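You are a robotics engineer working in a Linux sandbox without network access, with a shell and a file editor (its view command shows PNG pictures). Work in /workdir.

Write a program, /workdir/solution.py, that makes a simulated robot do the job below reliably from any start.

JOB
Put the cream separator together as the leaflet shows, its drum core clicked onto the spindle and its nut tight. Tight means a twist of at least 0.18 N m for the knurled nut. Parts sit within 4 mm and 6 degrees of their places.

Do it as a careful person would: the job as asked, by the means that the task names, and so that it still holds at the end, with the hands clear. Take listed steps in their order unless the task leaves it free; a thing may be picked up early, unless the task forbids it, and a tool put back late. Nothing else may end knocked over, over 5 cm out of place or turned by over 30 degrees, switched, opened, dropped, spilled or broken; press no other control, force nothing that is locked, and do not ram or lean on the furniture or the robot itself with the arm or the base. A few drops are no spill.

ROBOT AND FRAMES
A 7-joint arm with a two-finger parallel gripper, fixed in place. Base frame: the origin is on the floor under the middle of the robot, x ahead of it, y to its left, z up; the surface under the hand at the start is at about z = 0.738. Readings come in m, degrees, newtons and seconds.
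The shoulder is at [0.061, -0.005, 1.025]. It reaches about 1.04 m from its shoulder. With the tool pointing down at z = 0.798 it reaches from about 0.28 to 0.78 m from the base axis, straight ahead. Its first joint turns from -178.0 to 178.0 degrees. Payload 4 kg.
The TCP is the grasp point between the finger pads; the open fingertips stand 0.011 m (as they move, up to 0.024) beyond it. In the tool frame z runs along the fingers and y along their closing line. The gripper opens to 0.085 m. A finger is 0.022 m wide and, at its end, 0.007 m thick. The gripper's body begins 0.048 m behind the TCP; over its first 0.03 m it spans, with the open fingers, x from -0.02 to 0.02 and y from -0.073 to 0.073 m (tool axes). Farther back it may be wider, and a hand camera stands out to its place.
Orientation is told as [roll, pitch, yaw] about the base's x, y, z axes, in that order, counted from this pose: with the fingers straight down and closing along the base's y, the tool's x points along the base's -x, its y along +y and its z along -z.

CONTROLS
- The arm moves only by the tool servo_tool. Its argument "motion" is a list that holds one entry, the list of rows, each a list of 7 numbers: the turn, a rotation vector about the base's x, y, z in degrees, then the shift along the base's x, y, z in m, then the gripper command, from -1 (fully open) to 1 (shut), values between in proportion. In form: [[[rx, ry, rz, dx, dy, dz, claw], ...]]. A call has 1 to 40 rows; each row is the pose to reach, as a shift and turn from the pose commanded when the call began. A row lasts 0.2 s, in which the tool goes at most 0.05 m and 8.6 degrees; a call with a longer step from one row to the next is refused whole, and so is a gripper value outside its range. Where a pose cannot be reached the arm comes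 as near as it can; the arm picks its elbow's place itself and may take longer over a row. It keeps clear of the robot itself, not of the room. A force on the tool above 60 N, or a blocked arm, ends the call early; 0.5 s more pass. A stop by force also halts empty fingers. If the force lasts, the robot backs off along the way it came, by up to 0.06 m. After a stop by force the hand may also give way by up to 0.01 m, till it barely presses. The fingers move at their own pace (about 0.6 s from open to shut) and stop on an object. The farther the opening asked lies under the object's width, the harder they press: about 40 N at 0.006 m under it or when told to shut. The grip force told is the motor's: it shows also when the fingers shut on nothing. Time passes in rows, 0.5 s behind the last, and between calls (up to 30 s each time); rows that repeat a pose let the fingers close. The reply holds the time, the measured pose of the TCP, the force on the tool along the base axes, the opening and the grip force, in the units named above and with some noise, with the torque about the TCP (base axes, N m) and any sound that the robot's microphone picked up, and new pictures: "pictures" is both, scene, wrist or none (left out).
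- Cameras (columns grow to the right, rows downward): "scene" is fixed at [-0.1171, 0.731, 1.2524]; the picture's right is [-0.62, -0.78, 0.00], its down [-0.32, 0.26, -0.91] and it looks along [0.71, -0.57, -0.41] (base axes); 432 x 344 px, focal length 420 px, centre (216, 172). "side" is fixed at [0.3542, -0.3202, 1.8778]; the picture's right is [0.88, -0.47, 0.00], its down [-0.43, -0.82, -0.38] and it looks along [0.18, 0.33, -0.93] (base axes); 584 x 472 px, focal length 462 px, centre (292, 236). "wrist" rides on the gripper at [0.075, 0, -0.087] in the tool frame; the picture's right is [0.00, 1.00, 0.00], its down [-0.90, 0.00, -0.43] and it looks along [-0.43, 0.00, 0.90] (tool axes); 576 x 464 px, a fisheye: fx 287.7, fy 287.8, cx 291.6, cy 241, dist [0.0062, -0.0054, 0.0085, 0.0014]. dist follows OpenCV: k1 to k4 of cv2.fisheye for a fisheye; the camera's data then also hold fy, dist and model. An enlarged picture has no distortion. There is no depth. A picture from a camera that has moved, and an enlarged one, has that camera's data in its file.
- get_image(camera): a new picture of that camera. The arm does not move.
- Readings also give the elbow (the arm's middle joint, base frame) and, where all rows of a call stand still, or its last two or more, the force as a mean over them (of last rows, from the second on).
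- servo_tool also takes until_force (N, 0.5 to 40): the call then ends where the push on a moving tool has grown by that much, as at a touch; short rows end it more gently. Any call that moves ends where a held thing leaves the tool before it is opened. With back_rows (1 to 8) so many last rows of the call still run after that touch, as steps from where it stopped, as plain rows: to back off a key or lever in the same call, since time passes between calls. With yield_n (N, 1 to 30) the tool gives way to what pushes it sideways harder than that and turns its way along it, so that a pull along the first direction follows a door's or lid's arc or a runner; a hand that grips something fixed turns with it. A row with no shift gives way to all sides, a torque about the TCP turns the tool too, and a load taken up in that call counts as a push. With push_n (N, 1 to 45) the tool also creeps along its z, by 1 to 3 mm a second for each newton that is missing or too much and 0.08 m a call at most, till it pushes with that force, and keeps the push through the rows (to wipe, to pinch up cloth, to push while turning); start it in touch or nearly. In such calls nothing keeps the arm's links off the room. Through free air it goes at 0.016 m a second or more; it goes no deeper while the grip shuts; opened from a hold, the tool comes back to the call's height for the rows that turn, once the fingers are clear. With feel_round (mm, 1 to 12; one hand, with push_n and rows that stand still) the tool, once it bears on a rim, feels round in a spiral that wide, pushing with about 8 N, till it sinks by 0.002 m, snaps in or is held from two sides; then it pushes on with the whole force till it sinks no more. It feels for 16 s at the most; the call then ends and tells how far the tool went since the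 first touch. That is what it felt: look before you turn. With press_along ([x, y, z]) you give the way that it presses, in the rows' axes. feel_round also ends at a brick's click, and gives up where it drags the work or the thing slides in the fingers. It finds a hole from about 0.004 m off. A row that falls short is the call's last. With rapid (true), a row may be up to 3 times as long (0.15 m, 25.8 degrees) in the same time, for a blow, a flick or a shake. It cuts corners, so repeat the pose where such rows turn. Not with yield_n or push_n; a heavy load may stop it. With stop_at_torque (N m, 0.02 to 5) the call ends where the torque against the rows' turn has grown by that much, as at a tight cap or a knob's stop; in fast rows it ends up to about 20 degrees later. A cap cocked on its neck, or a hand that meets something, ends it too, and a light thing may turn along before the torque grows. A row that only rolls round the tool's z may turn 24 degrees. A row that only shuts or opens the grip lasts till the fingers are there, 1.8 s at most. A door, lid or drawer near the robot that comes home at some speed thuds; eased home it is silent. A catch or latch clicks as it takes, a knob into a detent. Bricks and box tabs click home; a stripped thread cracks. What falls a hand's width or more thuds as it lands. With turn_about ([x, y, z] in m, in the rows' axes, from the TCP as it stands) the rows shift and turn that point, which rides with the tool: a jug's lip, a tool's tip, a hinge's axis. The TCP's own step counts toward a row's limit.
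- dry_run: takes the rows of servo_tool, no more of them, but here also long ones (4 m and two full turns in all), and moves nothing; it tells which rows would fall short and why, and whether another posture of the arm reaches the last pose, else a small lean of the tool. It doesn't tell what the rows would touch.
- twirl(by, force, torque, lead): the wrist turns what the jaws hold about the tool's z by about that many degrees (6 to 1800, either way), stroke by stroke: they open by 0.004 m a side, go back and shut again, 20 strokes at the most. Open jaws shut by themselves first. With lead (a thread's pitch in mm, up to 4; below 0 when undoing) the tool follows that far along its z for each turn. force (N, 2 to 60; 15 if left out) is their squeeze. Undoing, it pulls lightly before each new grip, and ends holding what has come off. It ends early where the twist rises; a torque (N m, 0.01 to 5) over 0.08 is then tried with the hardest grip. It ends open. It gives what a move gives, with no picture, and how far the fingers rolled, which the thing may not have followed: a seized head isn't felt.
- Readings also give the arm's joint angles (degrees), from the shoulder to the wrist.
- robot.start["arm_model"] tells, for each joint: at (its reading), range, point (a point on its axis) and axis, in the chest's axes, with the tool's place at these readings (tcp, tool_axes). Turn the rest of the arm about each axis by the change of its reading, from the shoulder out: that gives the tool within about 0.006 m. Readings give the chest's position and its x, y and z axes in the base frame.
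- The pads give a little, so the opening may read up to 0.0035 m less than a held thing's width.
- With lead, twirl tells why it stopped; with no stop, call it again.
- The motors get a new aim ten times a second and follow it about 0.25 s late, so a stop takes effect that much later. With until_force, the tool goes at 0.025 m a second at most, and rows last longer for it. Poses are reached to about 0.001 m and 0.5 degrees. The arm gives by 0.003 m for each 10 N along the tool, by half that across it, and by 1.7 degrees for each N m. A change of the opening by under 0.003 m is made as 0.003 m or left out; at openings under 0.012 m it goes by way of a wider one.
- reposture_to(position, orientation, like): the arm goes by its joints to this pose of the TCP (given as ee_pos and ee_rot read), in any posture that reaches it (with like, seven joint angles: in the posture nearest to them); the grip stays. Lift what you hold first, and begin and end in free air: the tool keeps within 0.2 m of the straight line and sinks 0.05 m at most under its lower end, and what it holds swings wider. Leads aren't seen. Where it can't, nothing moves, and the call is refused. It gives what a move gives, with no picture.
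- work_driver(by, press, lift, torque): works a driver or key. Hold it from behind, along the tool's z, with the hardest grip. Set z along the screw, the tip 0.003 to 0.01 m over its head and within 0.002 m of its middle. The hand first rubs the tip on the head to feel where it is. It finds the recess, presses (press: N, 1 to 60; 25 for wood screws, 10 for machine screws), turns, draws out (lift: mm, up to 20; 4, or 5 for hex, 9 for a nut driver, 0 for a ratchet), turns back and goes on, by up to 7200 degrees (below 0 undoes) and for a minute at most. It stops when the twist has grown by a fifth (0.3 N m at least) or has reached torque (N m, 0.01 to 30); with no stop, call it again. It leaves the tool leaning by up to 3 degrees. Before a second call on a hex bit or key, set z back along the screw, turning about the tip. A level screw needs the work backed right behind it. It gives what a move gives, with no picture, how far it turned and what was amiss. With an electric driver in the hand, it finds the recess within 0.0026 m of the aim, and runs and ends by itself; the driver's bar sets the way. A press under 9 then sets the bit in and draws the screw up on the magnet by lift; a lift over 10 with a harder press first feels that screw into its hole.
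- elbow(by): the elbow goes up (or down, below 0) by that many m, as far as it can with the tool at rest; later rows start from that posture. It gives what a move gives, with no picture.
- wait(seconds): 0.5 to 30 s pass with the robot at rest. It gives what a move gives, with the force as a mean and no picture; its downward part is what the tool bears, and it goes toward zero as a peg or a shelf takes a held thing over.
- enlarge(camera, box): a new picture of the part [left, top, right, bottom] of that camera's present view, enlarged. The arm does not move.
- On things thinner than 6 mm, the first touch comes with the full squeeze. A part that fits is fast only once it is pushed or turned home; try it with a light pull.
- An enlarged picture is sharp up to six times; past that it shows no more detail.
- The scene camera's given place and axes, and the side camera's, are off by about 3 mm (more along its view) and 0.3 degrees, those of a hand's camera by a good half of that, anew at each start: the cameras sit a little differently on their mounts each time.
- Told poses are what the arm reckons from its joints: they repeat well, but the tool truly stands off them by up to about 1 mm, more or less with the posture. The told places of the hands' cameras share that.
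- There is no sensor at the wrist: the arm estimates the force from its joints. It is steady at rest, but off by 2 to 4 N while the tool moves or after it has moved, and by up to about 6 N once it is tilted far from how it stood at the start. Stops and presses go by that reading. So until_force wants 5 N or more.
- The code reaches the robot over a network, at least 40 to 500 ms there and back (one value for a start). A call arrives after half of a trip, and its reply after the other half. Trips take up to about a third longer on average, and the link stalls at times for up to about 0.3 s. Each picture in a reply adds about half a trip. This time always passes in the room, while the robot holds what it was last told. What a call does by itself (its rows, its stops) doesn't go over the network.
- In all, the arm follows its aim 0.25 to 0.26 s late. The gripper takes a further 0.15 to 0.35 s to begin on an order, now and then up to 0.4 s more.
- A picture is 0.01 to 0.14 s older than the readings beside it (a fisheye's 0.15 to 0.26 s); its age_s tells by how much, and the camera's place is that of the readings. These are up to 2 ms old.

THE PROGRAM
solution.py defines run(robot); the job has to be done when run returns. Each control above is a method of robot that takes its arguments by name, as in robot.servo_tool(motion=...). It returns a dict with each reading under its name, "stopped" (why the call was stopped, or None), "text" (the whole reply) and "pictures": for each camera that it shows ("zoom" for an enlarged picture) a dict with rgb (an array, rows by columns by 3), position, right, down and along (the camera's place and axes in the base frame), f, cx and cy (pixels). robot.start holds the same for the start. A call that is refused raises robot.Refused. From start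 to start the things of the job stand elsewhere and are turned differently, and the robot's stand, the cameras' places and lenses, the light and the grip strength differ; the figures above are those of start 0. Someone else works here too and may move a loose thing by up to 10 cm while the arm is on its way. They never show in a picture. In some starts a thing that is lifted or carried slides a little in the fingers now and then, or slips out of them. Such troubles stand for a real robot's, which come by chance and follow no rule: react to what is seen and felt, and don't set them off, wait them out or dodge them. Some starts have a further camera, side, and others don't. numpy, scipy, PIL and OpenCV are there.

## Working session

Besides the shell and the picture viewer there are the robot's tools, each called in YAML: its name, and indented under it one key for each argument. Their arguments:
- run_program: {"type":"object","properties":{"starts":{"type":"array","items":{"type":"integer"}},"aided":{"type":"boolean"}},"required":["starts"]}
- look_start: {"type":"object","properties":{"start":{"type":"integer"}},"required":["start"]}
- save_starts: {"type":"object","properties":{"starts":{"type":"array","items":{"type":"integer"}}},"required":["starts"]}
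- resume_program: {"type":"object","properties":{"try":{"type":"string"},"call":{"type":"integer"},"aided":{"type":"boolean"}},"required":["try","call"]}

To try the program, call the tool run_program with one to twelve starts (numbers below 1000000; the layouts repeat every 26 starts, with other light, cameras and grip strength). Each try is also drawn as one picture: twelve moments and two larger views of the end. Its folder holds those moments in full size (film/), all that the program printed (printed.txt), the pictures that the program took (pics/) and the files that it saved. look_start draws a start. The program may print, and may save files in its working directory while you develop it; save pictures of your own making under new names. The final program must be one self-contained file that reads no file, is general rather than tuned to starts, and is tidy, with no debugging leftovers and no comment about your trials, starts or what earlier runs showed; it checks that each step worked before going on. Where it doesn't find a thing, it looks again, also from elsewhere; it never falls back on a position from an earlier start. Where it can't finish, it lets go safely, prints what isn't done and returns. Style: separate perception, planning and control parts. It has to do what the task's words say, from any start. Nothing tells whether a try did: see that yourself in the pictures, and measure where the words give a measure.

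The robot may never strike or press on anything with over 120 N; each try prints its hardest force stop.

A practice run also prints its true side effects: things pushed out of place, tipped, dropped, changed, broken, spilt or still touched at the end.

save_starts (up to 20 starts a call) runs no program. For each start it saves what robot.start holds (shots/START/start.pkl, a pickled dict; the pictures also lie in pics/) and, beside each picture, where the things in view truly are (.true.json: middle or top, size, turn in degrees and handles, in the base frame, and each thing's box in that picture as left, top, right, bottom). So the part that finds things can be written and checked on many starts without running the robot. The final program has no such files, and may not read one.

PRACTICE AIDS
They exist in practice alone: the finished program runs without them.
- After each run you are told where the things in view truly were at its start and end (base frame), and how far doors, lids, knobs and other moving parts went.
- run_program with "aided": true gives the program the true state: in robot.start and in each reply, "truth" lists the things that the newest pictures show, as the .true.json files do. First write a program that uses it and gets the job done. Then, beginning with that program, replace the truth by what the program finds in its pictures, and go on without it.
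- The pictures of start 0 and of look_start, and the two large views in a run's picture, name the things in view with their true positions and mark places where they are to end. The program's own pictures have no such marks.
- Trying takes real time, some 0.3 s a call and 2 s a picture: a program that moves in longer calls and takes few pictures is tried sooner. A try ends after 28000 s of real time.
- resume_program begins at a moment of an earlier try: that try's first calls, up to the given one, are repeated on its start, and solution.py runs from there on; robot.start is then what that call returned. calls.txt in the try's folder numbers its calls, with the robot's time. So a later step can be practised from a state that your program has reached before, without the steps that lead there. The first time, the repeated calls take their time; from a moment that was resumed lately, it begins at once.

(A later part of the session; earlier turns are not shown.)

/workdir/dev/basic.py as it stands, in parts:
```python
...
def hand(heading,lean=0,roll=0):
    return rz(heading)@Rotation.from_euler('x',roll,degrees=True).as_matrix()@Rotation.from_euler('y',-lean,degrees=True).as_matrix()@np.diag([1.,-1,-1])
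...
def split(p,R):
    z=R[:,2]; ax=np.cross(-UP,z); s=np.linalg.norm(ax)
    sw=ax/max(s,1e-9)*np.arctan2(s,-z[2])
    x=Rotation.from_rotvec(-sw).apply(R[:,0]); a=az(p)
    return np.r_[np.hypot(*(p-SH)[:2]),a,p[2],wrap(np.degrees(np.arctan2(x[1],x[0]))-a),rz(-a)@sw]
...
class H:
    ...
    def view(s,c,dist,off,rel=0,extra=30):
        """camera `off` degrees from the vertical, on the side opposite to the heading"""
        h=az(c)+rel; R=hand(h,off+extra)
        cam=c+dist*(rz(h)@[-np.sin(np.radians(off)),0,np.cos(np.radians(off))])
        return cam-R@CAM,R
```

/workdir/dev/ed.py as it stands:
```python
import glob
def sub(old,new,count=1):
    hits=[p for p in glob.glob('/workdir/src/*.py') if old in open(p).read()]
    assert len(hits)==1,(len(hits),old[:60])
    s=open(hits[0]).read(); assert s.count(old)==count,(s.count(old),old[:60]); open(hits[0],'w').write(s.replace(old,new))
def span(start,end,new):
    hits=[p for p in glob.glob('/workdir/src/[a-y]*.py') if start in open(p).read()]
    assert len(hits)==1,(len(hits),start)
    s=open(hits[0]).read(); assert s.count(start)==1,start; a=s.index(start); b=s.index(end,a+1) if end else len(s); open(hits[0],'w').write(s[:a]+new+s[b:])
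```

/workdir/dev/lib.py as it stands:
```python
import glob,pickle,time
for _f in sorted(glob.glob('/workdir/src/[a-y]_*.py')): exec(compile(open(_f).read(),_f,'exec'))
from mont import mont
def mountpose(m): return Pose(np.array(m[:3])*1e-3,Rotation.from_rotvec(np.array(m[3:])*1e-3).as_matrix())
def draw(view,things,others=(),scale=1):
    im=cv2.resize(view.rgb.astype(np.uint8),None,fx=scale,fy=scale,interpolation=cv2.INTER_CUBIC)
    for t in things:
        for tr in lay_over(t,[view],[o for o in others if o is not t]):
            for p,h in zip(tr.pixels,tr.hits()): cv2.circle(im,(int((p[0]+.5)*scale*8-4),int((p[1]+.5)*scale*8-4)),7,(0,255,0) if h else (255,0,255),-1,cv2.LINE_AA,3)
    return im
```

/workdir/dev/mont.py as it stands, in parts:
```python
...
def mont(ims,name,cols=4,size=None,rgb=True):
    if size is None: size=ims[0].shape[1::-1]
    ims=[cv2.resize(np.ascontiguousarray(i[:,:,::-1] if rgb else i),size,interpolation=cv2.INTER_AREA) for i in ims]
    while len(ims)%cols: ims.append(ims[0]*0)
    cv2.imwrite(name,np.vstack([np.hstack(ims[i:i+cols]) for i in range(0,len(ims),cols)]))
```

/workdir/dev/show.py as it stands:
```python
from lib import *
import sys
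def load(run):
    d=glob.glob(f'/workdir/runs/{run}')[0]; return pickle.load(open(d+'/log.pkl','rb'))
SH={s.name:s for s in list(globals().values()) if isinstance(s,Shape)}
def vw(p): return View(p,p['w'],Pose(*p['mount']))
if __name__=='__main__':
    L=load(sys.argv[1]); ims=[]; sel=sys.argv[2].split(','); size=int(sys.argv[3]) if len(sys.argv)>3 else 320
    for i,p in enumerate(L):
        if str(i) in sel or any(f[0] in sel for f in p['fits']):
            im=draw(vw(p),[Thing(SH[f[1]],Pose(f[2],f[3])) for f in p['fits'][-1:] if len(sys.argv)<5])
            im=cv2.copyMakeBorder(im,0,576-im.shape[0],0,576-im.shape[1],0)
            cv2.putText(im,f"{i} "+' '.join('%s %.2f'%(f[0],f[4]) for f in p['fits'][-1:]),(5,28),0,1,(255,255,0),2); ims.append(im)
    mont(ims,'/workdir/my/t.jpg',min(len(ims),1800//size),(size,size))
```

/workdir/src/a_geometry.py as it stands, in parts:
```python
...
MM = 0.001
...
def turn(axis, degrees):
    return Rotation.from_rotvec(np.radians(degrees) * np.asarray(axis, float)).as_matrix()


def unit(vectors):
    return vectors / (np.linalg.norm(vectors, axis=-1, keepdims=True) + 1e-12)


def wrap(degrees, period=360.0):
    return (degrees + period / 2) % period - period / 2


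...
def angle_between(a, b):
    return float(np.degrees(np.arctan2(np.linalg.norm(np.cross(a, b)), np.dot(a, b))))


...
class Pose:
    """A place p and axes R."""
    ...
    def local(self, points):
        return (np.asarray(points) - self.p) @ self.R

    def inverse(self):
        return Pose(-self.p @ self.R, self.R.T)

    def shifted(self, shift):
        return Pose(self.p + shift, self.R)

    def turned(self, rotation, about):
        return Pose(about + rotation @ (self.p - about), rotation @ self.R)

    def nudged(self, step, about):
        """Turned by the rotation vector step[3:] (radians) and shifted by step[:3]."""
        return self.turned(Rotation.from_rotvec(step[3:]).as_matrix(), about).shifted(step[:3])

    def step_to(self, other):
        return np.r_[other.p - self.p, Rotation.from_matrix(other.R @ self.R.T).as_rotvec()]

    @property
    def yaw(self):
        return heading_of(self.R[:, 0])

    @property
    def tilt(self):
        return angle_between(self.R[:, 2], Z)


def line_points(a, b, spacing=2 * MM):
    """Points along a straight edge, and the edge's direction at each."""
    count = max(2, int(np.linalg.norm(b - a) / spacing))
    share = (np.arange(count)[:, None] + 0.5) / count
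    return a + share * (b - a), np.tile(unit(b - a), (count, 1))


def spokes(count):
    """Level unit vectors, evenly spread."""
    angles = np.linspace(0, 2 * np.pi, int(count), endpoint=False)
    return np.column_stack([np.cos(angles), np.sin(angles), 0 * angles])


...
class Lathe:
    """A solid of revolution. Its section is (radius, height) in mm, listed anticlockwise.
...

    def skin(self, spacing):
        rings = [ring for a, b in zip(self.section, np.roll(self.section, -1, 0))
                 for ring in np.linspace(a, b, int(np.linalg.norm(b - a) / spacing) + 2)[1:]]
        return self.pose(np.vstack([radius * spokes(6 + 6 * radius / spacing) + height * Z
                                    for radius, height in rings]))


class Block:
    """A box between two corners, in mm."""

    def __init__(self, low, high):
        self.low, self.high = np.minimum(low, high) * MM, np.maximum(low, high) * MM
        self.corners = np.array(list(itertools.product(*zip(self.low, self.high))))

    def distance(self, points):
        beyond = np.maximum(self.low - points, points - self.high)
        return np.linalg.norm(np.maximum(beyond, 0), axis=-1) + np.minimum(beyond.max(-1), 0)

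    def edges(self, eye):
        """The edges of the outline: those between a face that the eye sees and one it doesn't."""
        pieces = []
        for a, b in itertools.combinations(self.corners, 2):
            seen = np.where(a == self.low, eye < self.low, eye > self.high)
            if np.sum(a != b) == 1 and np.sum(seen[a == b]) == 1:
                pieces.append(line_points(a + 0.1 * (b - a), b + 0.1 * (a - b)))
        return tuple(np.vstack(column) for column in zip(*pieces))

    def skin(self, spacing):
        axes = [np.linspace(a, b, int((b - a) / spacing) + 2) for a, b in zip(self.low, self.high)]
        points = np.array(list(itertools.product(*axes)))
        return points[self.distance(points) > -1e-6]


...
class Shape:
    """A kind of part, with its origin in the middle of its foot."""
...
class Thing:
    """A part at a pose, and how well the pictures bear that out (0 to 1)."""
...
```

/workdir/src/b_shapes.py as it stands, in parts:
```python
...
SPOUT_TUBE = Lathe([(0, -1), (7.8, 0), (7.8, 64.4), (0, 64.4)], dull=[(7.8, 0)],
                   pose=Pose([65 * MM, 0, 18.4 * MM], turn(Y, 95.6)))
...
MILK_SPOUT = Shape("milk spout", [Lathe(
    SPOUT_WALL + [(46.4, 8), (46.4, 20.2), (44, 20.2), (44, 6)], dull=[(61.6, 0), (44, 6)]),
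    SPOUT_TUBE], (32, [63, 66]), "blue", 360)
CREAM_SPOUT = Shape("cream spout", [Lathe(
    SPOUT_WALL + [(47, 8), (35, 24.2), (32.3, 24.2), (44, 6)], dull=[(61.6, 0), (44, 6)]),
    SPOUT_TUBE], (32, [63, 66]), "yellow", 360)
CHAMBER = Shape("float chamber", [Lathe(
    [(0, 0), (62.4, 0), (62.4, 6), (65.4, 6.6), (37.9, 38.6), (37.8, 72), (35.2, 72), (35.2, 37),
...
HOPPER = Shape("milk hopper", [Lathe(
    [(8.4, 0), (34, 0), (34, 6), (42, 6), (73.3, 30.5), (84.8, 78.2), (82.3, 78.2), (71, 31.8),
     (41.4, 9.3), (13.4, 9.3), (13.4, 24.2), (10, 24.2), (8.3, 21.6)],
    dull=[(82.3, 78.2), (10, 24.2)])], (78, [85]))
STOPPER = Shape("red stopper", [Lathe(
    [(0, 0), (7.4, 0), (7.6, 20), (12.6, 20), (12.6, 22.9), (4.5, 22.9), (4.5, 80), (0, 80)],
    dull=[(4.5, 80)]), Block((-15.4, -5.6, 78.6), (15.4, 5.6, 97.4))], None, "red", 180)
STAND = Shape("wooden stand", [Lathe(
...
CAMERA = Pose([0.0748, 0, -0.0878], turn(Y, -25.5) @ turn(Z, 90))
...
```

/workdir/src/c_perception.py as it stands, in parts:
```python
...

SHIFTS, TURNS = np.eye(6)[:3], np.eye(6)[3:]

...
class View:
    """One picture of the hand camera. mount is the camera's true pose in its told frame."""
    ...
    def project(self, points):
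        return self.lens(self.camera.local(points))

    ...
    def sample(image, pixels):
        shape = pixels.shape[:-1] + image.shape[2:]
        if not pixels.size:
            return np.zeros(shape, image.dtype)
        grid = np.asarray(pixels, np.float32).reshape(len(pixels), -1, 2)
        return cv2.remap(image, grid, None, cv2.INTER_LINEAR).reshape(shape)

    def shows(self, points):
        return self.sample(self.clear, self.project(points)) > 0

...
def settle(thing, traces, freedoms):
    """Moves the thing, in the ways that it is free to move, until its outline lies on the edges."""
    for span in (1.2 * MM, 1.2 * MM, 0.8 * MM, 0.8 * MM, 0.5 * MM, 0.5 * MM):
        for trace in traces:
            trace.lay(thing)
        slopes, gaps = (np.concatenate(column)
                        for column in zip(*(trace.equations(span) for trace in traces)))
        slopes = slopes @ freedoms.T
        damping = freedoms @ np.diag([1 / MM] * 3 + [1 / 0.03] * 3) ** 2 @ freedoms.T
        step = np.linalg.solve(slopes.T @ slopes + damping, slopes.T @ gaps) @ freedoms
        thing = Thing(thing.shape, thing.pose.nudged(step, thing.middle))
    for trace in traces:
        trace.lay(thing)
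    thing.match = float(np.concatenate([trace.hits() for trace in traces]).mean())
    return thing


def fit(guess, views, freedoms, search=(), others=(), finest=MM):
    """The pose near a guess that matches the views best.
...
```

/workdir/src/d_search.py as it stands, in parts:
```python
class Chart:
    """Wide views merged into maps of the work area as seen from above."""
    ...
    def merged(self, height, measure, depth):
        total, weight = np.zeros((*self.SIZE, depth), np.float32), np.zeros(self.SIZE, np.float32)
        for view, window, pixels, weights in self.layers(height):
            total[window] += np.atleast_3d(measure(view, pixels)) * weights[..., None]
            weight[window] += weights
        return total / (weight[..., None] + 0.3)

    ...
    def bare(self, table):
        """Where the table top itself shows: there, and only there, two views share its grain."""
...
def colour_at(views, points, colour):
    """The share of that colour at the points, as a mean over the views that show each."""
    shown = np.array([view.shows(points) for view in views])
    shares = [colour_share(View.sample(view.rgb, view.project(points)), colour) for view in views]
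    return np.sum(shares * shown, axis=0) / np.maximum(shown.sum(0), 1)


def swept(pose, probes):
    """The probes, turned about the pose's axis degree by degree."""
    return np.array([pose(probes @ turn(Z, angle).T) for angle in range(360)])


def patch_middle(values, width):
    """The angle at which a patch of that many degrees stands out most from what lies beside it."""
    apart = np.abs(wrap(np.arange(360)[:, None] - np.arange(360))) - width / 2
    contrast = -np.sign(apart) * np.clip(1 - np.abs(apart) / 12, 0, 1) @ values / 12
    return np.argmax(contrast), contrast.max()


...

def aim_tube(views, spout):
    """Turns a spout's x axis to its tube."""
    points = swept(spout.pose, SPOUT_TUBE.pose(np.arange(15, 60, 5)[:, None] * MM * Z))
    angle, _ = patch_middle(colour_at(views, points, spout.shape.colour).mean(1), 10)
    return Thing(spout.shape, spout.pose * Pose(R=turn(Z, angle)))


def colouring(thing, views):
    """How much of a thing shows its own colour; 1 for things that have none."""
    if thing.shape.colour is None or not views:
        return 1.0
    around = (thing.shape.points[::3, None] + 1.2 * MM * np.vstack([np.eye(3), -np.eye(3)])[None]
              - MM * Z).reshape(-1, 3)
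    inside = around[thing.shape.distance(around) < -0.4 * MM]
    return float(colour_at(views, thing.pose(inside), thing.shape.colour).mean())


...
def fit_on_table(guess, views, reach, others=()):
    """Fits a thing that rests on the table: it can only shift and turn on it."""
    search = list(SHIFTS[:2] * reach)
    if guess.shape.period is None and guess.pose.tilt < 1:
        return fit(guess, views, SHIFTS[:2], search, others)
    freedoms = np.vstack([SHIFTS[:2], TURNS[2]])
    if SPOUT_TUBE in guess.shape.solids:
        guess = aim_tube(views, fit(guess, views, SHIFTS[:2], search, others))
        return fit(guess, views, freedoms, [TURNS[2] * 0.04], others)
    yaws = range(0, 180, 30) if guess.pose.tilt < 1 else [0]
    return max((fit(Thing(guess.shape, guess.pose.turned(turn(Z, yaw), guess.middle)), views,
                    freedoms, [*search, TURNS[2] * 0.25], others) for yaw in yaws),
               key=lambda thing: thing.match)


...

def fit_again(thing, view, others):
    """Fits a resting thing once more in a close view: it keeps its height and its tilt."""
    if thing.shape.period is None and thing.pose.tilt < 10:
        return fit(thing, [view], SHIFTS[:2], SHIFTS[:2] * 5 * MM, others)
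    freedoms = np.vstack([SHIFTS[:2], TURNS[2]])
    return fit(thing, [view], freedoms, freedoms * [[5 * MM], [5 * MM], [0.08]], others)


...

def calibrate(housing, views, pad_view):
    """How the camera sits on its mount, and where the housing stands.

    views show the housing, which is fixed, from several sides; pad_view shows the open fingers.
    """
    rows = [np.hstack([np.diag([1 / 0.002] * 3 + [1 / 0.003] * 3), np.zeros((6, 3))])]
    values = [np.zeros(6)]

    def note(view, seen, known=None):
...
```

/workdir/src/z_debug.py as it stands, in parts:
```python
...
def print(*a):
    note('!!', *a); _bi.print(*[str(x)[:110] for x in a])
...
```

```bash
cd /workdir/dev && cat > _e.py <<'EOF'
from ed import *
span('class Block:', '    def skin(self, spacing):\n        axes', '''class Block:
    """A box between two corners, padded all round so that its edges are rounded; in mm."""

    def __init__(self, low, high, padding=0.0):
        self.low, self.high = np.minimum(low, high) * MM, np.maximum(low, high) * MM
        self.corners = np.array(list(itertools.product(*zip(self.low, self.high))))
        self.padding = padding * MM

    def distance(self, points):
        beyond = np.maximum(self.low - points, points - self.high)
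        return (np.linalg.norm(np.maximum(beyond, 0), axis=-1) + np.minimum(beyond.max(-1), 0)
                - self.padding)

    def edges(self, eye):
        """The edges of the outline: those between a face that the eye sees and one it doesn't."""
        pieces = []
        for a, b in itertools.combinations(self.corners, 2):
            seen = np.where(a == self.low, eye < self.low, eye > self.high)
            if np.sum(a != b) == 1 and np.sum(seen[a == b]) == 1:
                out = unit(np.cross(b - a, eye - a))
                out *= self.padding * np.sign(out @ (2 * a - self.low - self.high))
                pieces.append(line_points(a + out, b + out, MM))
        return tuple(np.vstack(column) for column in zip(*pieces))

''')
sub('''        axes = [np.linspace(a, b, int((b - a) / spacing) + 2) for a, b in zip(self.low, self.high)]
''','''        axes = [np.linspace(a, b, int((b - a) / spacing) + 2)
                for a, b in zip(self.low - self.padding, self.high + self.padding)]
''')
sub('Block((-15.4, -5.6, 78.6), (15.4, 5.6, 97.4))','Block((-13, -3, 81), (13, 3, 95), 3)')
EOF
python3 _e.py; cat > _t.py <<'EOF'
from show import *
import pickle
O=[]
for d in sorted(glob.glob('/workdir/runs/01[345]_*')):
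    L=load(d.split('/')[-1])
    H=[f for p in L for f in p['fits'] if f[0]=='label'][-1]
    for i,p in enumerate(L):
        for f in p['fits'][-1:]:
            if f[1] in('red stopper','milk spout','cream spout'): O.append((d.split('/')[-1],i,p,f,H))
pickle.dump(O,open('/workdir/my/obs_ss.pkl','wb')); print(len(O))
EOF
python3 _t.py; cat > _t.py <<'EOF'
from show import *
O=[o for o in pickle.load(open('/workdir/my/obs_ss.pkl','rb')) if o[3][1]=='red stopper' and o[3][0]=='insp' and o[3][4]>0.6]
P=[(Thing(STOPPER,Pose(a[3][2],a[3][3])),[vw(a[2]),vw(b[2])],[Thing(HOPPER,Pose(a[4][2]+.207*Z))]) for a,b in zip(O[::2],O[1::2])][::3]
def ev(x,y,z0,z1,r):
    STOPPER.solids[1]=Block((r-x,r-y,z0+r),(x-r,y-r,z1-r),r)
    R=[fit(t,V,np.eye(6),others=o) for t,V,o in P]
    print((x,y,z0,z1,r),'%.3f'%np.mean([t.match for t in R]),np.round(np.median([t.pose.p-o[0].pose.p for t,(_,_,o) in zip(R,P)],0)*1e3,1))
for r in (2,2.5,3,3.5): ev(16,6,78,98,r)
ev(15.7,5.8,78,98,2.5); ev(16,6,77,97,3); ev(16,6,79,98,3); ev(16,6,78,97.5,3)
EOF
python3 _t.py
```

```text
409
(16, 6, 78, 98, 2) 0.712 [1.  0.3 5.5]
(16, 6, 78, 98, 2.5) 0.840 [1.  0.3 5.2]
(16, 6, 78, 98, 3) 0.912 [1.  0.3 5.4]
(16, 6, 78, 98, 3.5) 0.914 [1.  0.3 5.7]
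(15.7, 5.8, 78, 98, 2.5) 0.906 [1.  0.3 5.7]
(16, 6, 77, 97, 3) 0.909 [1.  0.2 5.6]
(16, 6, 79, 98, 3) 0.901 [1.  0.3 5.3]
(16, 6, 78, 97.5, 3) 0.915 [1.  0.3 5.5]
```

```bash
cd /workdir/dev && cat > _e.py <<'EOF'
from ed import *
sub('Block((-13, -3, 81), (13, 3, 95), 3)','Block((-12.9, -2.9, 81), (12.9, 2.9, 94.7), 3)')
span('def fit_again(', 'def calibrate(', '''def best_of(things):
    return max(things, key=lambda thing: thing.match)


def borne_out(thing, views):
    """Whether close views show the thing: by its edges, and by its colour if it has one."""
    return thing.match > (0.45 if thing.shape.colour else 0.57) and colouring(thing, views) > 0.3


def swivel(thing, axis, through):
    """A thing's turn about an axis through a point, as a motion."""
    return np.r_[np.cross(axis, thing.middle - through), axis]


def fit_spin(thing, views, freedoms, others=()):
    """Finds how far a thing that isn't round is spun about its own axis."""
    spin = swivel(thing, thing.pose.R[:, 2], thing.middle)
    if thing.shape in SPOUTS:
        return fit(aim_tube(views, thing), views, freedoms, [spin * 0.04], others)
    if thing.shape.period:
        return best_of(fit(thing.spun(angle), views, freedoms, [spin * 0.2], others)
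                       for angle in range(-80, 100, 20))
    return thing


def fit_again(guess, view, others):
    """Fits a resting thing once more in a close view: it keeps its tilt."""
    freedoms, search = list(SHIFTS[:2]), list(SHIFTS[:2] * 5 * MM)
    if guess.shape.radius > 0.05:
        freedoms.append(SHIFTS[2])
    if guess.shape.period or guess.pose.tilt > 10:
        freedoms.append(TURNS[2])
        search.append(TURNS[2] * 0.08)
    thing = fit(guess, [view], freedoms, search, others)
    return fit_spin(thing, [view], freedoms, others) if guess.pose.tilt < 10 else thing


def fit_in_hand(guess, hand, view):
    """Fits a held thing. Between the pads it can slide two ways and pivot; it rolls but little."""
    pinch, closing, axis = hand(0.016 * Z), hand.R[:, 1], guess.pose.R[:, 2]
    pivot, roll, spin = (swivel(guess, about, pinch)
                         for about in (closing, unit(np.cross(closing, axis)), axis))
    along_x, along_y, along_z = hand.R.T @ SHIFTS
    freedoms = [along_x, along_z, pivot, roll]
    freedoms += [spin] if guess.shape.period else []
    freedoms += [] if guess.shape is STOPPER else [along_y]
    search = np.array([along_x * 4 * MM, along_z * 4 * MM, pivot * 0.06])
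    thing = fit(guess, [view], freedoms, [*search, roll * 0.03], finest=0.9 * MM)
    if thing.match < 0.75:
        wider = fit(guess, [view], freedoms, search * [[3], [4], [7]])
        wider = fit(wider, [view], freedoms, [*search / 2, roll * 0.05], finest=0.9 * MM)
        thing = best_of([thing, wider])
    return fit_spin(thing, [view], freedoms)


def fit_freely(guess, views, others):
    """Fits a thing that may be shifted and tilted a little, and spun any way."""
    thing = fit(guess, views, ANY_WAY, SHIFTS * 5 * MM, others)
    if thing.match < 0.7:
        tilted = fit(guess, views, ANY_WAY, [*SHIFTS * 5 * MM, *TURNS[:2] * 0.1], others)
        thing = best_of([thing, tilted])
    return fit_spin(thing, views, ANY_WAY, others)


def stem_offset(view, seat):
    """How far the float lies off its seat. Seen down through the hopper's outlet, the top of its
    stem is a lighter disc in the dark."""
    steps = np.arange(-7, 7.1, 0.35) * MM
    shifts = np.array([(x, y, 0) for x in steps for y in steps])
    red = cv2.GaussianBlur(view.rgb[..., 0], (0, 0), 2)
    inner, outer = (View.sample(red, view.project(seat.crown + shifts[:, None] + r * spokes(72)))
                    for r in (6.4 * MM, 7.6 * MM))
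    drops = np.clip((inner - outer) / (0.15 * outer + 1), 0, 1) * (inner < 0.6 * np.median(red))
    scores = drops.mean(1)
    return shifts[scores.argmax()] * (scores.max() > 0.25)


''')
sub('SHIFTS, TURNS = np.eye(6)[:3], np.eye(6)[3:]','ANY_WAY = np.eye(6)\nSHIFTS, TURNS = ANY_WAY[:3], ANY_WAY[3:]')
sub('''    for span in (1.2 * MM, 1.2 * MM, 0.8''','''    freedoms = np.array(freedoms)
    for span in (1.2 * MM, 1.2 * MM, 0.8''')
sub('''    @property
    def points(self):
        return self.pose(self.shape.points)
''','''    @property
    def crown(self):
        return self.pose(self.shape.height * Z)

    @property
    def points(self):
        return self.pose(self.shape.points)
''')
sub('''    def distance(self, points):
        return self.shape.distance(self.pose.local(points))
''','''    def shifted(self, shift):
        return Thing(self.shape, self.pose.shifted(shift))

    def spun(self, degrees):
        return Thing(self.shape, self.pose * Pose(R=turn(Z, degrees)))

    def distance(self, points):
        return self.shape.distance(self.pose.local(points))
''')
sub('''CHAMBER = Shape(''','''SPOUTS = (MILK_SPOUT, CREAM_SPOUT)
CHAMBER = Shape(''')
span('def aim_tube(', 'def colouring(', '''def aim_tube(views, spout):
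    """Turns a spout's x axis to its tube, if that shows."""
    points = swept(spout.pose, SPOUT_TUBE.pose(np.arange(15, 60, 5)[:, None] * MM * Z))
    angle, contrast = patch_middle(colour_at(views, points, spout.shape.colour).mean(1), 10)
    return spout.spun(angle if contrast > 0.3 else 0)


''')
sub('if SPOUT_TUBE in guess.shape.solids:','if guess.shape in SPOUTS:')
EOF
python3 _e.py; cat > _t.py <<'EOF'
from show import *
O=pickle.load(open('/workdir/my/obs_ss.pkl','rb'))
for k,(d,i,p,f,H) in enumerate(O):
    if f[0]!='held' or f[4]<.4: continue
    n=O[k+1]; 
    if n[3][0]!='insp' and f[1]!='red stopper': continue
    t=Thing(SH[f[1]],Pose(f[2],f[3])); v=vw(p); hand=v.told*CAMERA.inverse()
    g=t
    if t.shape is STOPPER:
        g=t.shifted(-hand.local(t.pose(.088*Z))[1]*hand.R[:,1])
    t0=time.time(); r=fit_in_hand(g,hand,v)
    sy={'milk spout':-90}.get(f[1],90)
    ey=wrap(Pose(n[3][2],n[3][3]).yaw-Pose(H[2],H[3]).yaw-sy,t.shape.period)
    ct=0
    if t.shape in SPOUTS:
        points = swept(r.pose, SPOUT_TUBE.pose(np.arange(15, 60, 5)[:, None] * MM * Z))
        _, ct = patch_middle(colour_at([v], points, r.shape.colour).mean(1), 10)
    print(d[:3],d[9:],i,f[1][:4],'m %.2f>%.2f'%(f[4],r.match),'dyaw %.1f insp %.1f'%(wrap(r.pose.yaw-t.pose.yaw,t.shape.period),ey),np.round((r.pose.p-t.pose.p)*1e3,1),'%.2f %.1fs'%(ct,time.time()-t0))
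EOF
python3 _t.py | awk '{printf "%s%s", $0, (NR%2?" | ":"\n")}'
```

```text
013 0 46 red  m 0.80>0.89 dyaw 1.3 insp -3.4 [ 0.7 -0.1  1.7] 0.00 0.2s | 013 0 48 milk m 0.82>0.83 dyaw -0.0 insp -0.6 [-0.  -0.1  0. ] 0.25 0.2s
013 0 52 crea m 0.70>0.69 dyaw -0.5 insp 1.2 [-0.2  0.   0.1] 0.02 0.5s | 013 0 68 red  m 0.84>0.91 dyaw 0.2 insp 0.6 [1.9 0.3 3.9] 0.00 0.3s
013 1 100 milk m 0.80>0.79 dyaw 0.0 insp 0.3 [0.  0.1 0. ] 0.01 0.2s | 013 1 104 crea m 0.71>0.71 dyaw 4.9 insp -0.7 [0.3 0.1 0.2] 0.01 0.5s
013 1 135 red  m 0.89>0.93 dyaw -0.8 insp -0.9 [1.4 1.  3.5] 0.00 0.3s | 014 10 48 milk m 0.68>0.70 dyaw 0.0 insp -0.0 [ 0.3 -0.   0.3] 0.48 0.6s
014 10 52 crea m 0.72>0.73 dyaw -0.0 insp 0.0 [ 0.1 -0.  -0. ] 0.53 0.6s | 014 10 91 red  m 0.80>0.95 dyaw -0.7 insp -0.0 [0.6 0.4 2. ] 0.00 0.3s
014 11 48 milk m 0.68>0.69 dyaw -0.0 insp 0.0 [ 0.  -0.1  0.1] 0.33 0.5s | 014 11 52 crea m 0.77>0.81 dyaw -0.0 insp -0.3 [ 0.   0.2 -0. ] 0.05 0.2s
014 2 59 milk m 0.63>0.66 dyaw -0.4 insp 0.0 [-0.9  0.4  1.5] 0.54 0.8s | 014 2 74 crea m 0.76>0.75 dyaw 0.1 insp -0.1 [-0.2 -0.3  0.5] 0.54 0.6s
014 2 90 red  m 0.83>0.95 dyaw 0.2 insp 0.6 [0.2 0.1 1. ] 0.00 0.3s | 014 3 47 milk m 0.64>0.66 dyaw 0.0 insp 0.5 [0.  0.2 0.1] 0.03 0.5s
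014 3 53 crea m 0.76>0.75 dyaw 0.0 insp -0.2 [-0.2  0.2  0.1] 0.10 0.6s | 014 3 69 red  m 0.94>0.97 dyaw 0.0 insp 1.0 [0.4 0.2 3.4] 0.00 0.3s
014 3 85 red  m 0.92>0.97 dyaw -1.8 insp 0.8 [0.2 0.  2.4] 0.00 0.3s | 014 4 56 milk m 0.74>0.73 dyaw -0.0 insp -0.4 [-0.1 -0.1  0. ] 0.31 0.5s
014 4 60 crea m 0.84>0.84 dyaw -0.0 insp 0.0 [ 0.1  0.1 -0. ] 0.30 0.3s | 014 4 76 red  m 0.86>0.97 dyaw -1.8 insp 0.1 [-0.1 -0.6  0.8] 0.00 0.2s
014 4 77 red  m 0.86>0.89 dyaw -1.8 insp -0.0 [-1.4 -0.1 -0.7] 0.00 0.2s | 014 4 78 red  m 0.89>0.88 dyaw -1.7 insp -0.0 [-1.5 -0.2 -1.2] 0.00 0.2s
014 4 79 red  m 0.79>0.88 dyaw -0.8 insp -1.7 [-0.1 -0.3  1.5] 0.00 0.2s | 014 5 46 milk m 0.67>0.64 dyaw -0.0 insp -0.2 [ 0.4 -0.3  0. ] 0.30 0.7s
014 5 50 crea m 0.80>0.78 dyaw -0.1 insp -0.4 [0.2 0.1 0.1] 0.48 0.3s | 014 5 89 red  m 0.84>0.96 dyaw 1.9 insp 2.0 [0.4 0.7 2.5] 0.00 0.3s
014 6 46 milk m 0.60>0.60 dyaw -0.2 insp 0.5 [-0.5  0.4  0.3] 0.53 0.8s | 014 6 50 crea m 0.75>0.74 dyaw -0.0 insp -0.0 [ 0.1 -0.  -0.1] 0.54 0.6s
014 6 66 red  m 0.85>0.93 dyaw 0.4 insp 0.5 [1.3 1.4 4. ] 0.00 0.3s | 014 7 57 milk m 0.75>0.75 dyaw -1.8 insp -0.4 [0.  0.1 0. ] 0.01 0.2s
014 7 61 crea m 0.83>0.86 dyaw -0.0 insp 0.1 [ 0.   0.2 -0. ] 0.22 0.2s | 014 7 77 red  m 0.69>0.66 dyaw 11.6 insp 11.2 [ -0.9   0.3 -16.3] 0.00 0.4s
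014 7 91 red  m 0.82>0.93 dyaw 1.8 insp 2.8 [1.8 1.2 4.2] 0.00 0.3s | 015 13 57 milk m 0.87>0.87 dyaw -0.0 insp -0.2 [-0. -0.  0.] 0.29 0.2s
015 13 61 crea m 0.71>0.83 dyaw 3.5 insp 3.3 [0.3 0.3 0.4] 0.53 0.2s | 015 13 75 crea m 0.81>0.82 dyaw -0.0 insp -0.1 [ 0.  0. -0.] 0.53 0.3s
015 13 91 red  m 0.94>0.97 dyaw 0.1 insp 0.8 [0.3 0.1 3.8] 0.00 0.3s | 015 14 46 red  m 0.85>0.91 dyaw 2.1 insp 1.8 [0.7 0.6 2.3] 0.00 0.3s
015 14 48 milk m 0.69>0.69 dyaw -0.0 insp 0.1 [ 0. -0.  0.] 0.48 0.6s | 015 14 52 crea m 0.84>0.85 dyaw 0.8 insp -104.2 [ 0.  0. -0.] 0.02 0.2s
015 14 64 crea m 0.73>0.74 dyaw -0.0 insp 0.1 [-0. -0.  0.] 0.53 0.7s | 015 14 91 red  m 0.87>0.94 dyaw -0.2 insp 1.4 [0.7 1.1 2.4] 0.00 0.3s
015 15 46 milk m 0.80>0.79 dyaw -2.0 insp -0.2 [-0.   0.1  0.1] 0.01 0.2s | 015 15 50 crea m 0.77>0.77 dyaw 0.0 insp -0.0 [-0.  0.  0.] 0.20 0.2s
015 15 66 red  m 0.75>1.00 dyaw 1.6 insp -0.2 [ 1.  -0.7 -0.2] 0.00 0.4s | 015 15 67 red  m 0.80>0.85 dyaw 1.5 insp -0.2 [ 1.2  0.5 -1.8] 0.00 0.2s
015 15 68 red  m 0.80>0.68 dyaw 0.8 insp -0.2 [-13.5  -8.6  -2.8] 0.00 0.4s | 015 15 69 red  m 0.77>0.92 dyaw 1.4 insp 0.2 [ 1.8 -1.2 -1.1] 0.00 0.3s
015 15 70 red  m 0.82>0.93 dyaw 1.4 insp -0.2 [ 2.  -0.1 -3.3] 0.00 0.3s | 015 15 71 red  m 0.78>0.95 dyaw 1.3 insp -0.2 [ 2.1 -1.4 -1.5] 0.00 0.3s
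015 15 72 red  m 0.79>0.54 dyaw 0.8 insp 0.2 [-5.4 -0.9 -9.3] 0.00 0.4s | 015 15 73 red  m 0.77>0.68 dyaw 0.7 insp 0.2 [-12.3  -9.2  -3. ] 0.00 0.4s
015 15 74 red  m 0.80>0.69 dyaw 0.5 insp -0.1 [-13.6  -8.3  -3.2] 0.00 0.4s | 015 15 75 red  m 0.78>0.69 dyaw 0.3 insp -0.1 [-14.4  -7.6  -3.2] 0.00 0.4s
015 15 76 red  m 0.75>0.71 dyaw 1.0 insp 0.4 [ -7.4 -12.5  -3. ] 0.00 0.3s | 015 15 77 red  m 0.77>0.72 dyaw 1.0 insp -0.9 [ -6.4 -12.9  -2.9] 0.00 0.3s
015 16 59 milk m 0.64>0.64 dyaw 0.2 insp 0.1 [ 0.4 -0.2 -0.2] 0.53 0.8s | 015 16 63 crea m 0.80>0.79 dyaw -0.5 insp 3.7 [-0.   0.   0.1] 0.24 0.2s
015 16 77 crea m 0.84>0.84 dyaw -0.0 insp -0.3 [-0.  0.  0.] 0.23 0.2s | 015 16 104 red  m 0.84>0.91 dyaw 1.8 insp -0.1 [0.6 0.9 2.9] 0.00 0.3s
015 16 105 red  m 0.90>0.99 dyaw 0.1 insp 1.2 [0.3 0.4 1.4] 0.00 0.3s | 015 17 46 milk m 0.70>0.70 dyaw -0.0 insp -0.5 [ 0. -0.  0.] 0.43 0.6s
015 17 50 crea m 0.76>0.76 dyaw 0.0 insp 0.2 [-0. -0. -0.] 0.53 0.2s | 015 17 66 red  m 0.86>1.00 dyaw -0.4 insp -0.2 [ 0.  -0.1  1. ] 0.00 0.2s
015 17 67 red  m 0.86>1.00 dyaw -0.3 insp 0.9 [ 0.1 -0.   0.8] 0.00 0.2s | 015 19 46 milk m 0.62>0.62 dyaw -0.0 insp -0.5 [-0.  0.  0.] 0.53 0.8s
015 19 50 crea m 0.79>0.79 dyaw 0.0 insp 0.4 [-0.  0.  0.] 0.08 0.2s | 015 19 66 red  m 0.82>0.91 dyaw 0.5 insp 0.9 [0.8 0.8 2.5] 0.00 0.3s
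015 20 46 milk m 0.60>0.60 dyaw 0.0 insp -0.1 [ 0. -0. -0.] 0.53 0.9s | 015 20 50 crea m 0.82>0.81 dyaw -0.0 insp 0.1 [ 0. -0. -0.] 0.13 0.2s
015 20 80 red  m 0.88>0.92 dyaw 0.6 insp 0.9 [0.5 0.4 2.1] 0.00 0.3s | 015 21 48 milk m 0.60>0.58 dyaw 0.1 insp 0.4 [ 0.   0.  -0.1] 0.54 0.9s
015 21 52 crea m 0.64>0.63 dyaw 0.0 insp -0.2 [-0.1 -0.1  0.2] 0.53 0.7s | 015 21 68 red  m 0.90>0.95 dyaw -2.8 insp -0.8 [0.6 0.5 2.3] 0.00 0.3s
015 22 46 milk m 0.90>0.87 dyaw -1.7 insp 0.0 [-0.1  0.2  0.2] 0.01 0.2s | 015 22 61 crea m 0.82>0.82 dyaw -0.0 insp -0.1 [ 0.  0. -0.] 0.54 0.3s
015 22 77 red  m 0.86>0.89 dyaw -0.8 insp -0.1 [-0.3  0.3  1.2] 0.00 0.3s | 015 23 46 milk m 0.76>0.76 dyaw -0.1 insp 3.6 [-0.  -0.1  0.1] 0.01 0.2s
015 23 60 milk m 0.84>0.83 dyaw 0.0 insp -0.0 [-0. -0. -0.] 0.08 0.2s | 015 23 64 crea m 0.78>0.78 dyaw 0.0 insp 0.4 [-0. -0.  0.] 0.54 0.2s
015 23 103 red  m 0.89>0.95 dyaw -1.9 insp -1.3 [0.4 0.3 1.9] 0.00 0.3s | 015 23 119 red  m 0.88>0.96 dyaw 0.0 insp 0.4 [0.4 0.3 1.1] 0.00 0.3s
015 23 133 red  m 0.88>0.97 dyaw 1.8 insp 0.1 [0.5 0.4 1.6] 0.00 0.3s | 015 23 147 red  m 0.89>0.97 dyaw 0.3 insp 0.3 [0.4 0.4 1.3] 0.00 0.3s
015 24 57 milk m 0.76>0.76 dyaw 0.0 insp -0.3 [ 0. -0.  0.] 0.20 0.3s | 015 24 61 crea m 0.89>0.89 dyaw -0.0 insp 0.1 [-0.  0.  0.] 0.44 0.3s
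015 24 77 red  m 0.86>0.93 dyaw 1.5 insp 1.9 [0.8 0.8 2.7] 0.00 0.3s | 015 9 57 red  m 0.83>0.89 dyaw 1.2 insp 1.3 [0.4 0.1 1.4] 0.00 0.3s
015 9 59 milk m 0.78>0.77 dyaw -0.0 insp 0.1 [ 0. -0.  0.] 0.46 0.3s | 015 9 63 crea m 0.74>0.75 dyaw 0.0 insp -0.2 [ 0. -0. -0.] 0.04 0.6s
015 9 79 red  m 0.91>0.95 dyaw 0.6 insp 0.9 [0.2 0.2 1.1] 0.00 0.3s | 
```

```bash
cd /workdir/dev && cat > _t.py <<'EOF'
from show import *
import re
O=pickle.load(open('/workdir/my/obs_ss.pkl','rb'))
C=[]
for k,(d,i,p,f,H) in enumerate(O):
    if f[0]!='held' or f[4]<.7 or f[1]!='red stopper' or O[k-1][3][0]!='pick': continue
    ln=[l for l in open(f'/workdir/runs/{d}/notes.txt') if l.startswith(f'  held {i} ')][0]
    n=np.array(list(map(float,re.findall(r'-?\d+\.\d+',ln))))
    t=Thing(STOPPER,Pose(f[2],f[3])); v=vw(p); hand=v.told*CAMERA.inverse()
    g=Thing(STOPPER,t.pose.shifted(-hand.R@n[:3]*MM).turned(Rotation.from_rotvec(-hand.R@n[3:6],degrees=True).as_matrix(),hand(.016*Z)))
    C.append((d,g,hand,v,p['w']))
def ev(x,y,z0,z1,r,rc,zc,verbose=False):
    STOPPER.solids[:]=[Lathe([(0, 0), (7.4, 0), (7.6, 20), (rc, 20), (rc, zc), (4.5, zc), (4.5, 80), (0, 80)],dull=[(4.5, 80)]),Block((r-x,r-y,z0+r),(x-r,y-r,z1-r),r)]
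    E=[]
    for d,g,hand,v,w in C:
        t=fit_in_hand(g,hand,v); e=(t.pose.p-g.pose.p)*1e3; hx=unit(hand.R[:,0]*[1,1,0]); E.append([e@hx,e[2],t.match])
        if verbose: print('%s w%.0f l%.0f'%(d[9:],w*1e3,angle_between(hand.R[:,2],-Z)),np.round(E[-1],1),end='; ')
    print((x,y,z0,z1,r,rc,zc),np.round(np.median(E,0),2),np.round(np.median(np.abs(E-np.median(E,0)),0),2))
ev(15.9,5.9,78,97.7,3,12.6,22.9,True)
ev(16,6,78,98,3,12.6,22.9); ev(16,6,78,98,3,12.5,23);ev(16,6,78,98,3.2,12.6,23); ev(16,6,78,98,3,12.8,22.9,True)
EOF
python3 _t.py
```

```text
0 w12 l0 [-1.   0.9  0.9]; 0 w32 l10 [0.5 1.9 0.9]; 1 w32 l10 [0.8 2.1 0.9]; 10 w32 l0 [ 0.8 -0.1  1. ]; 2 w32 l0 [0.3 0.4 1. ]; 3 w32 l20 [0.2 3.1 1. ]; 3 w32 l20 [0.1 2.9 1. ]; 4 w32 l45 [-0.5  2.7  0.9]; 5 w32 l0 [0.  2.2 0.9]; 6 w32 l10 [1.2 2.4 0.9]; 7 w32 l0 [0.  1.  0.9]; 13 w32 l20 [ 1.8 -1.9  1. ]; 14 w32 l10 [0.4 1.3 0.9]; 14 w32 l10 [0.6 1.6 0.9]; 15 w32 l30 [-1.4  2.7  1. ]; 16 w32 l10 [0.7 1.4 0.9]; 17 w12 l20 [0.2 1.4 1. ]; 19 w32 l10 [0.8 1.9 0.9]; 20 w32 l10 [0.2 0.6 0.9]; 21 w32 l0 [-0.7  0.7  1. ]; 22 w12 l10 [-0.5 -1.   0.9]; 23 w32 l10 [-0.2  1.7  0.9]; 23 w32 l10 [1.2 2.6 1. ]; 23 w32 l10 [1.2 3.5 1. ]; 23 w32 l10 [0.4 1.8 1. ]; 24 w32 l10 [0.7 1.6 0.9]; 9 w12 l0 [ 0.2 -1.7  0.9]; 9 w32 l10 [1.1 1.6 0.9]; (15.9, 5.9, 78, 97.7, 3, 12.6, 22.9) [0.32 1.6  0.94] [0.43 0.77 0.03]
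(16, 6, 78, 98, 3, 12.6, 22.9) [-0.03 -0.13  0.96] [0.43 0.41 0.01]
(16, 6, 78, 98, 3, 12.5, 23) [0.02 0.06 0.95] [0.37 0.32 0.02]
(16, 6, 78, 98, 3.2, 12.6, 23) [0.14 0.48 0.95] [0.41 0.31 0.01]
0 w12 l0 [-2.1 -2.1  0.9]; 0 w32 l10 [-0.1 -0.5  0.9]; 1 w32 l10 [ 0.2 -0.3  0.9]; 10 w32 l0 [ 0.1 -2.2  0.9]; 2 w32 l0 [-0.7 -2.5  0.9]; 3 w32 l20 [-0.3  0.5  1. ]; 3 w32 l20 [-0.3  0.3  1. ]; 4 w32 l45 [-0.3  0.3  1. ]; 5 w32 l0 [-0.8 -0.2  1. ]; 6 w32 l10 [ 0.6 -0.3  0.9]; 7 w32 l0 [-0.8 -1.2  0.9]; 13 w32 l20 [ 1.4 -4.6  0.9]; 14 w32 l10 [-0.3 -1.2  0.9]; 14 w32 l10 [-0.  -0.9  0.9]; 15 w32 l30 [-1.6  0.5  1. ]; 16 w32 l10 [ 0.2 -0.9  0.9]; 17 w12 l20 [-0.2  0.3  1. ]; 19 w32 l10 [ 0.2 -0.7  0.9]; 20 w32 l10 [-0.5 -2.   0.9]; 21 w32 l0 [-1.6 -1.6  0.9]; 22 w12 l10 [-1.4 -3.   0.9]; 23 w32 l10 [-0.8 -0.6  0.9]; 23 w32 l10 [0.7 0.3 1. ]; 23 w32 l10 [0.6 1.1 1. ]; 23 w32 l10 [-0.1 -0.5  1. ]; 24 w32 l10 [ 0.1 -0.8  0.9]; 9 w12 l0 [-0.6 -3.8  0.9]; 9 w32 l10 [ 0.5 -0.8  0.9]; (16, 6, 78, 98, 3, 12.8, 22.9) [-0.25 -0.72  0.93] [0.43 0.91 0.03]
```

```bash
cd /workdir/dev && cat > _e.py <<'EOF'
from ed import *
sub('Block((-12.9, -2.9, 81), (12.9, 2.9, 94.7), 3)','Block((-13, -3, 81), (13, 3, 95), 3)')
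sub('(12.6, 20), (12.6, 22.9), (4.5, 22.9)','(12.5, 20), (12.5, 23), (4.5, 23)')
EOF
python3 _e.py; cat > _t.py <<'EOF'
from show import *
ims=[]
for run in ('012_start18','015_start22','015_start23'):
    L=load(run); H=[f for p in L for f in p['fits'] if f[0]=='label'][-1]
    idx=[int(l.split()[1]) for l in open(f'/workdir/runs/{run}/notes.txt') if l.startswith('stock')]
    i=idx[0] if run!='015_start22' else idx[1]
    ch=Chart([vw(p) for p in L[i:i+8]]); t=H[2][2]
    rgb=ch.merged(t,lambda v,at:View.sample(v.rgb,at),3); b=ch.bare(t)
    im=np.clip(rgb*1.3,0,255).astype(np.uint8); im[b==0]=im[b==0]*[1,.6,.6]; im[b>0]=im[b>0]*[.6,.6,1]
    ys,xs=np.nonzero(cv2.erode(b,np.ones((21,21),np.uint8))); c=(int(np.median(ys)),int(np.median(xs)))
    ims.append(im[c[0]-340:c[0]+340,max(c[1]-340,0):c[1]+340])
mont(ims,'/workdir/my/t.jpg',3,(600,600))
EOF
python3 _t.py
```

```text
(no output)
```

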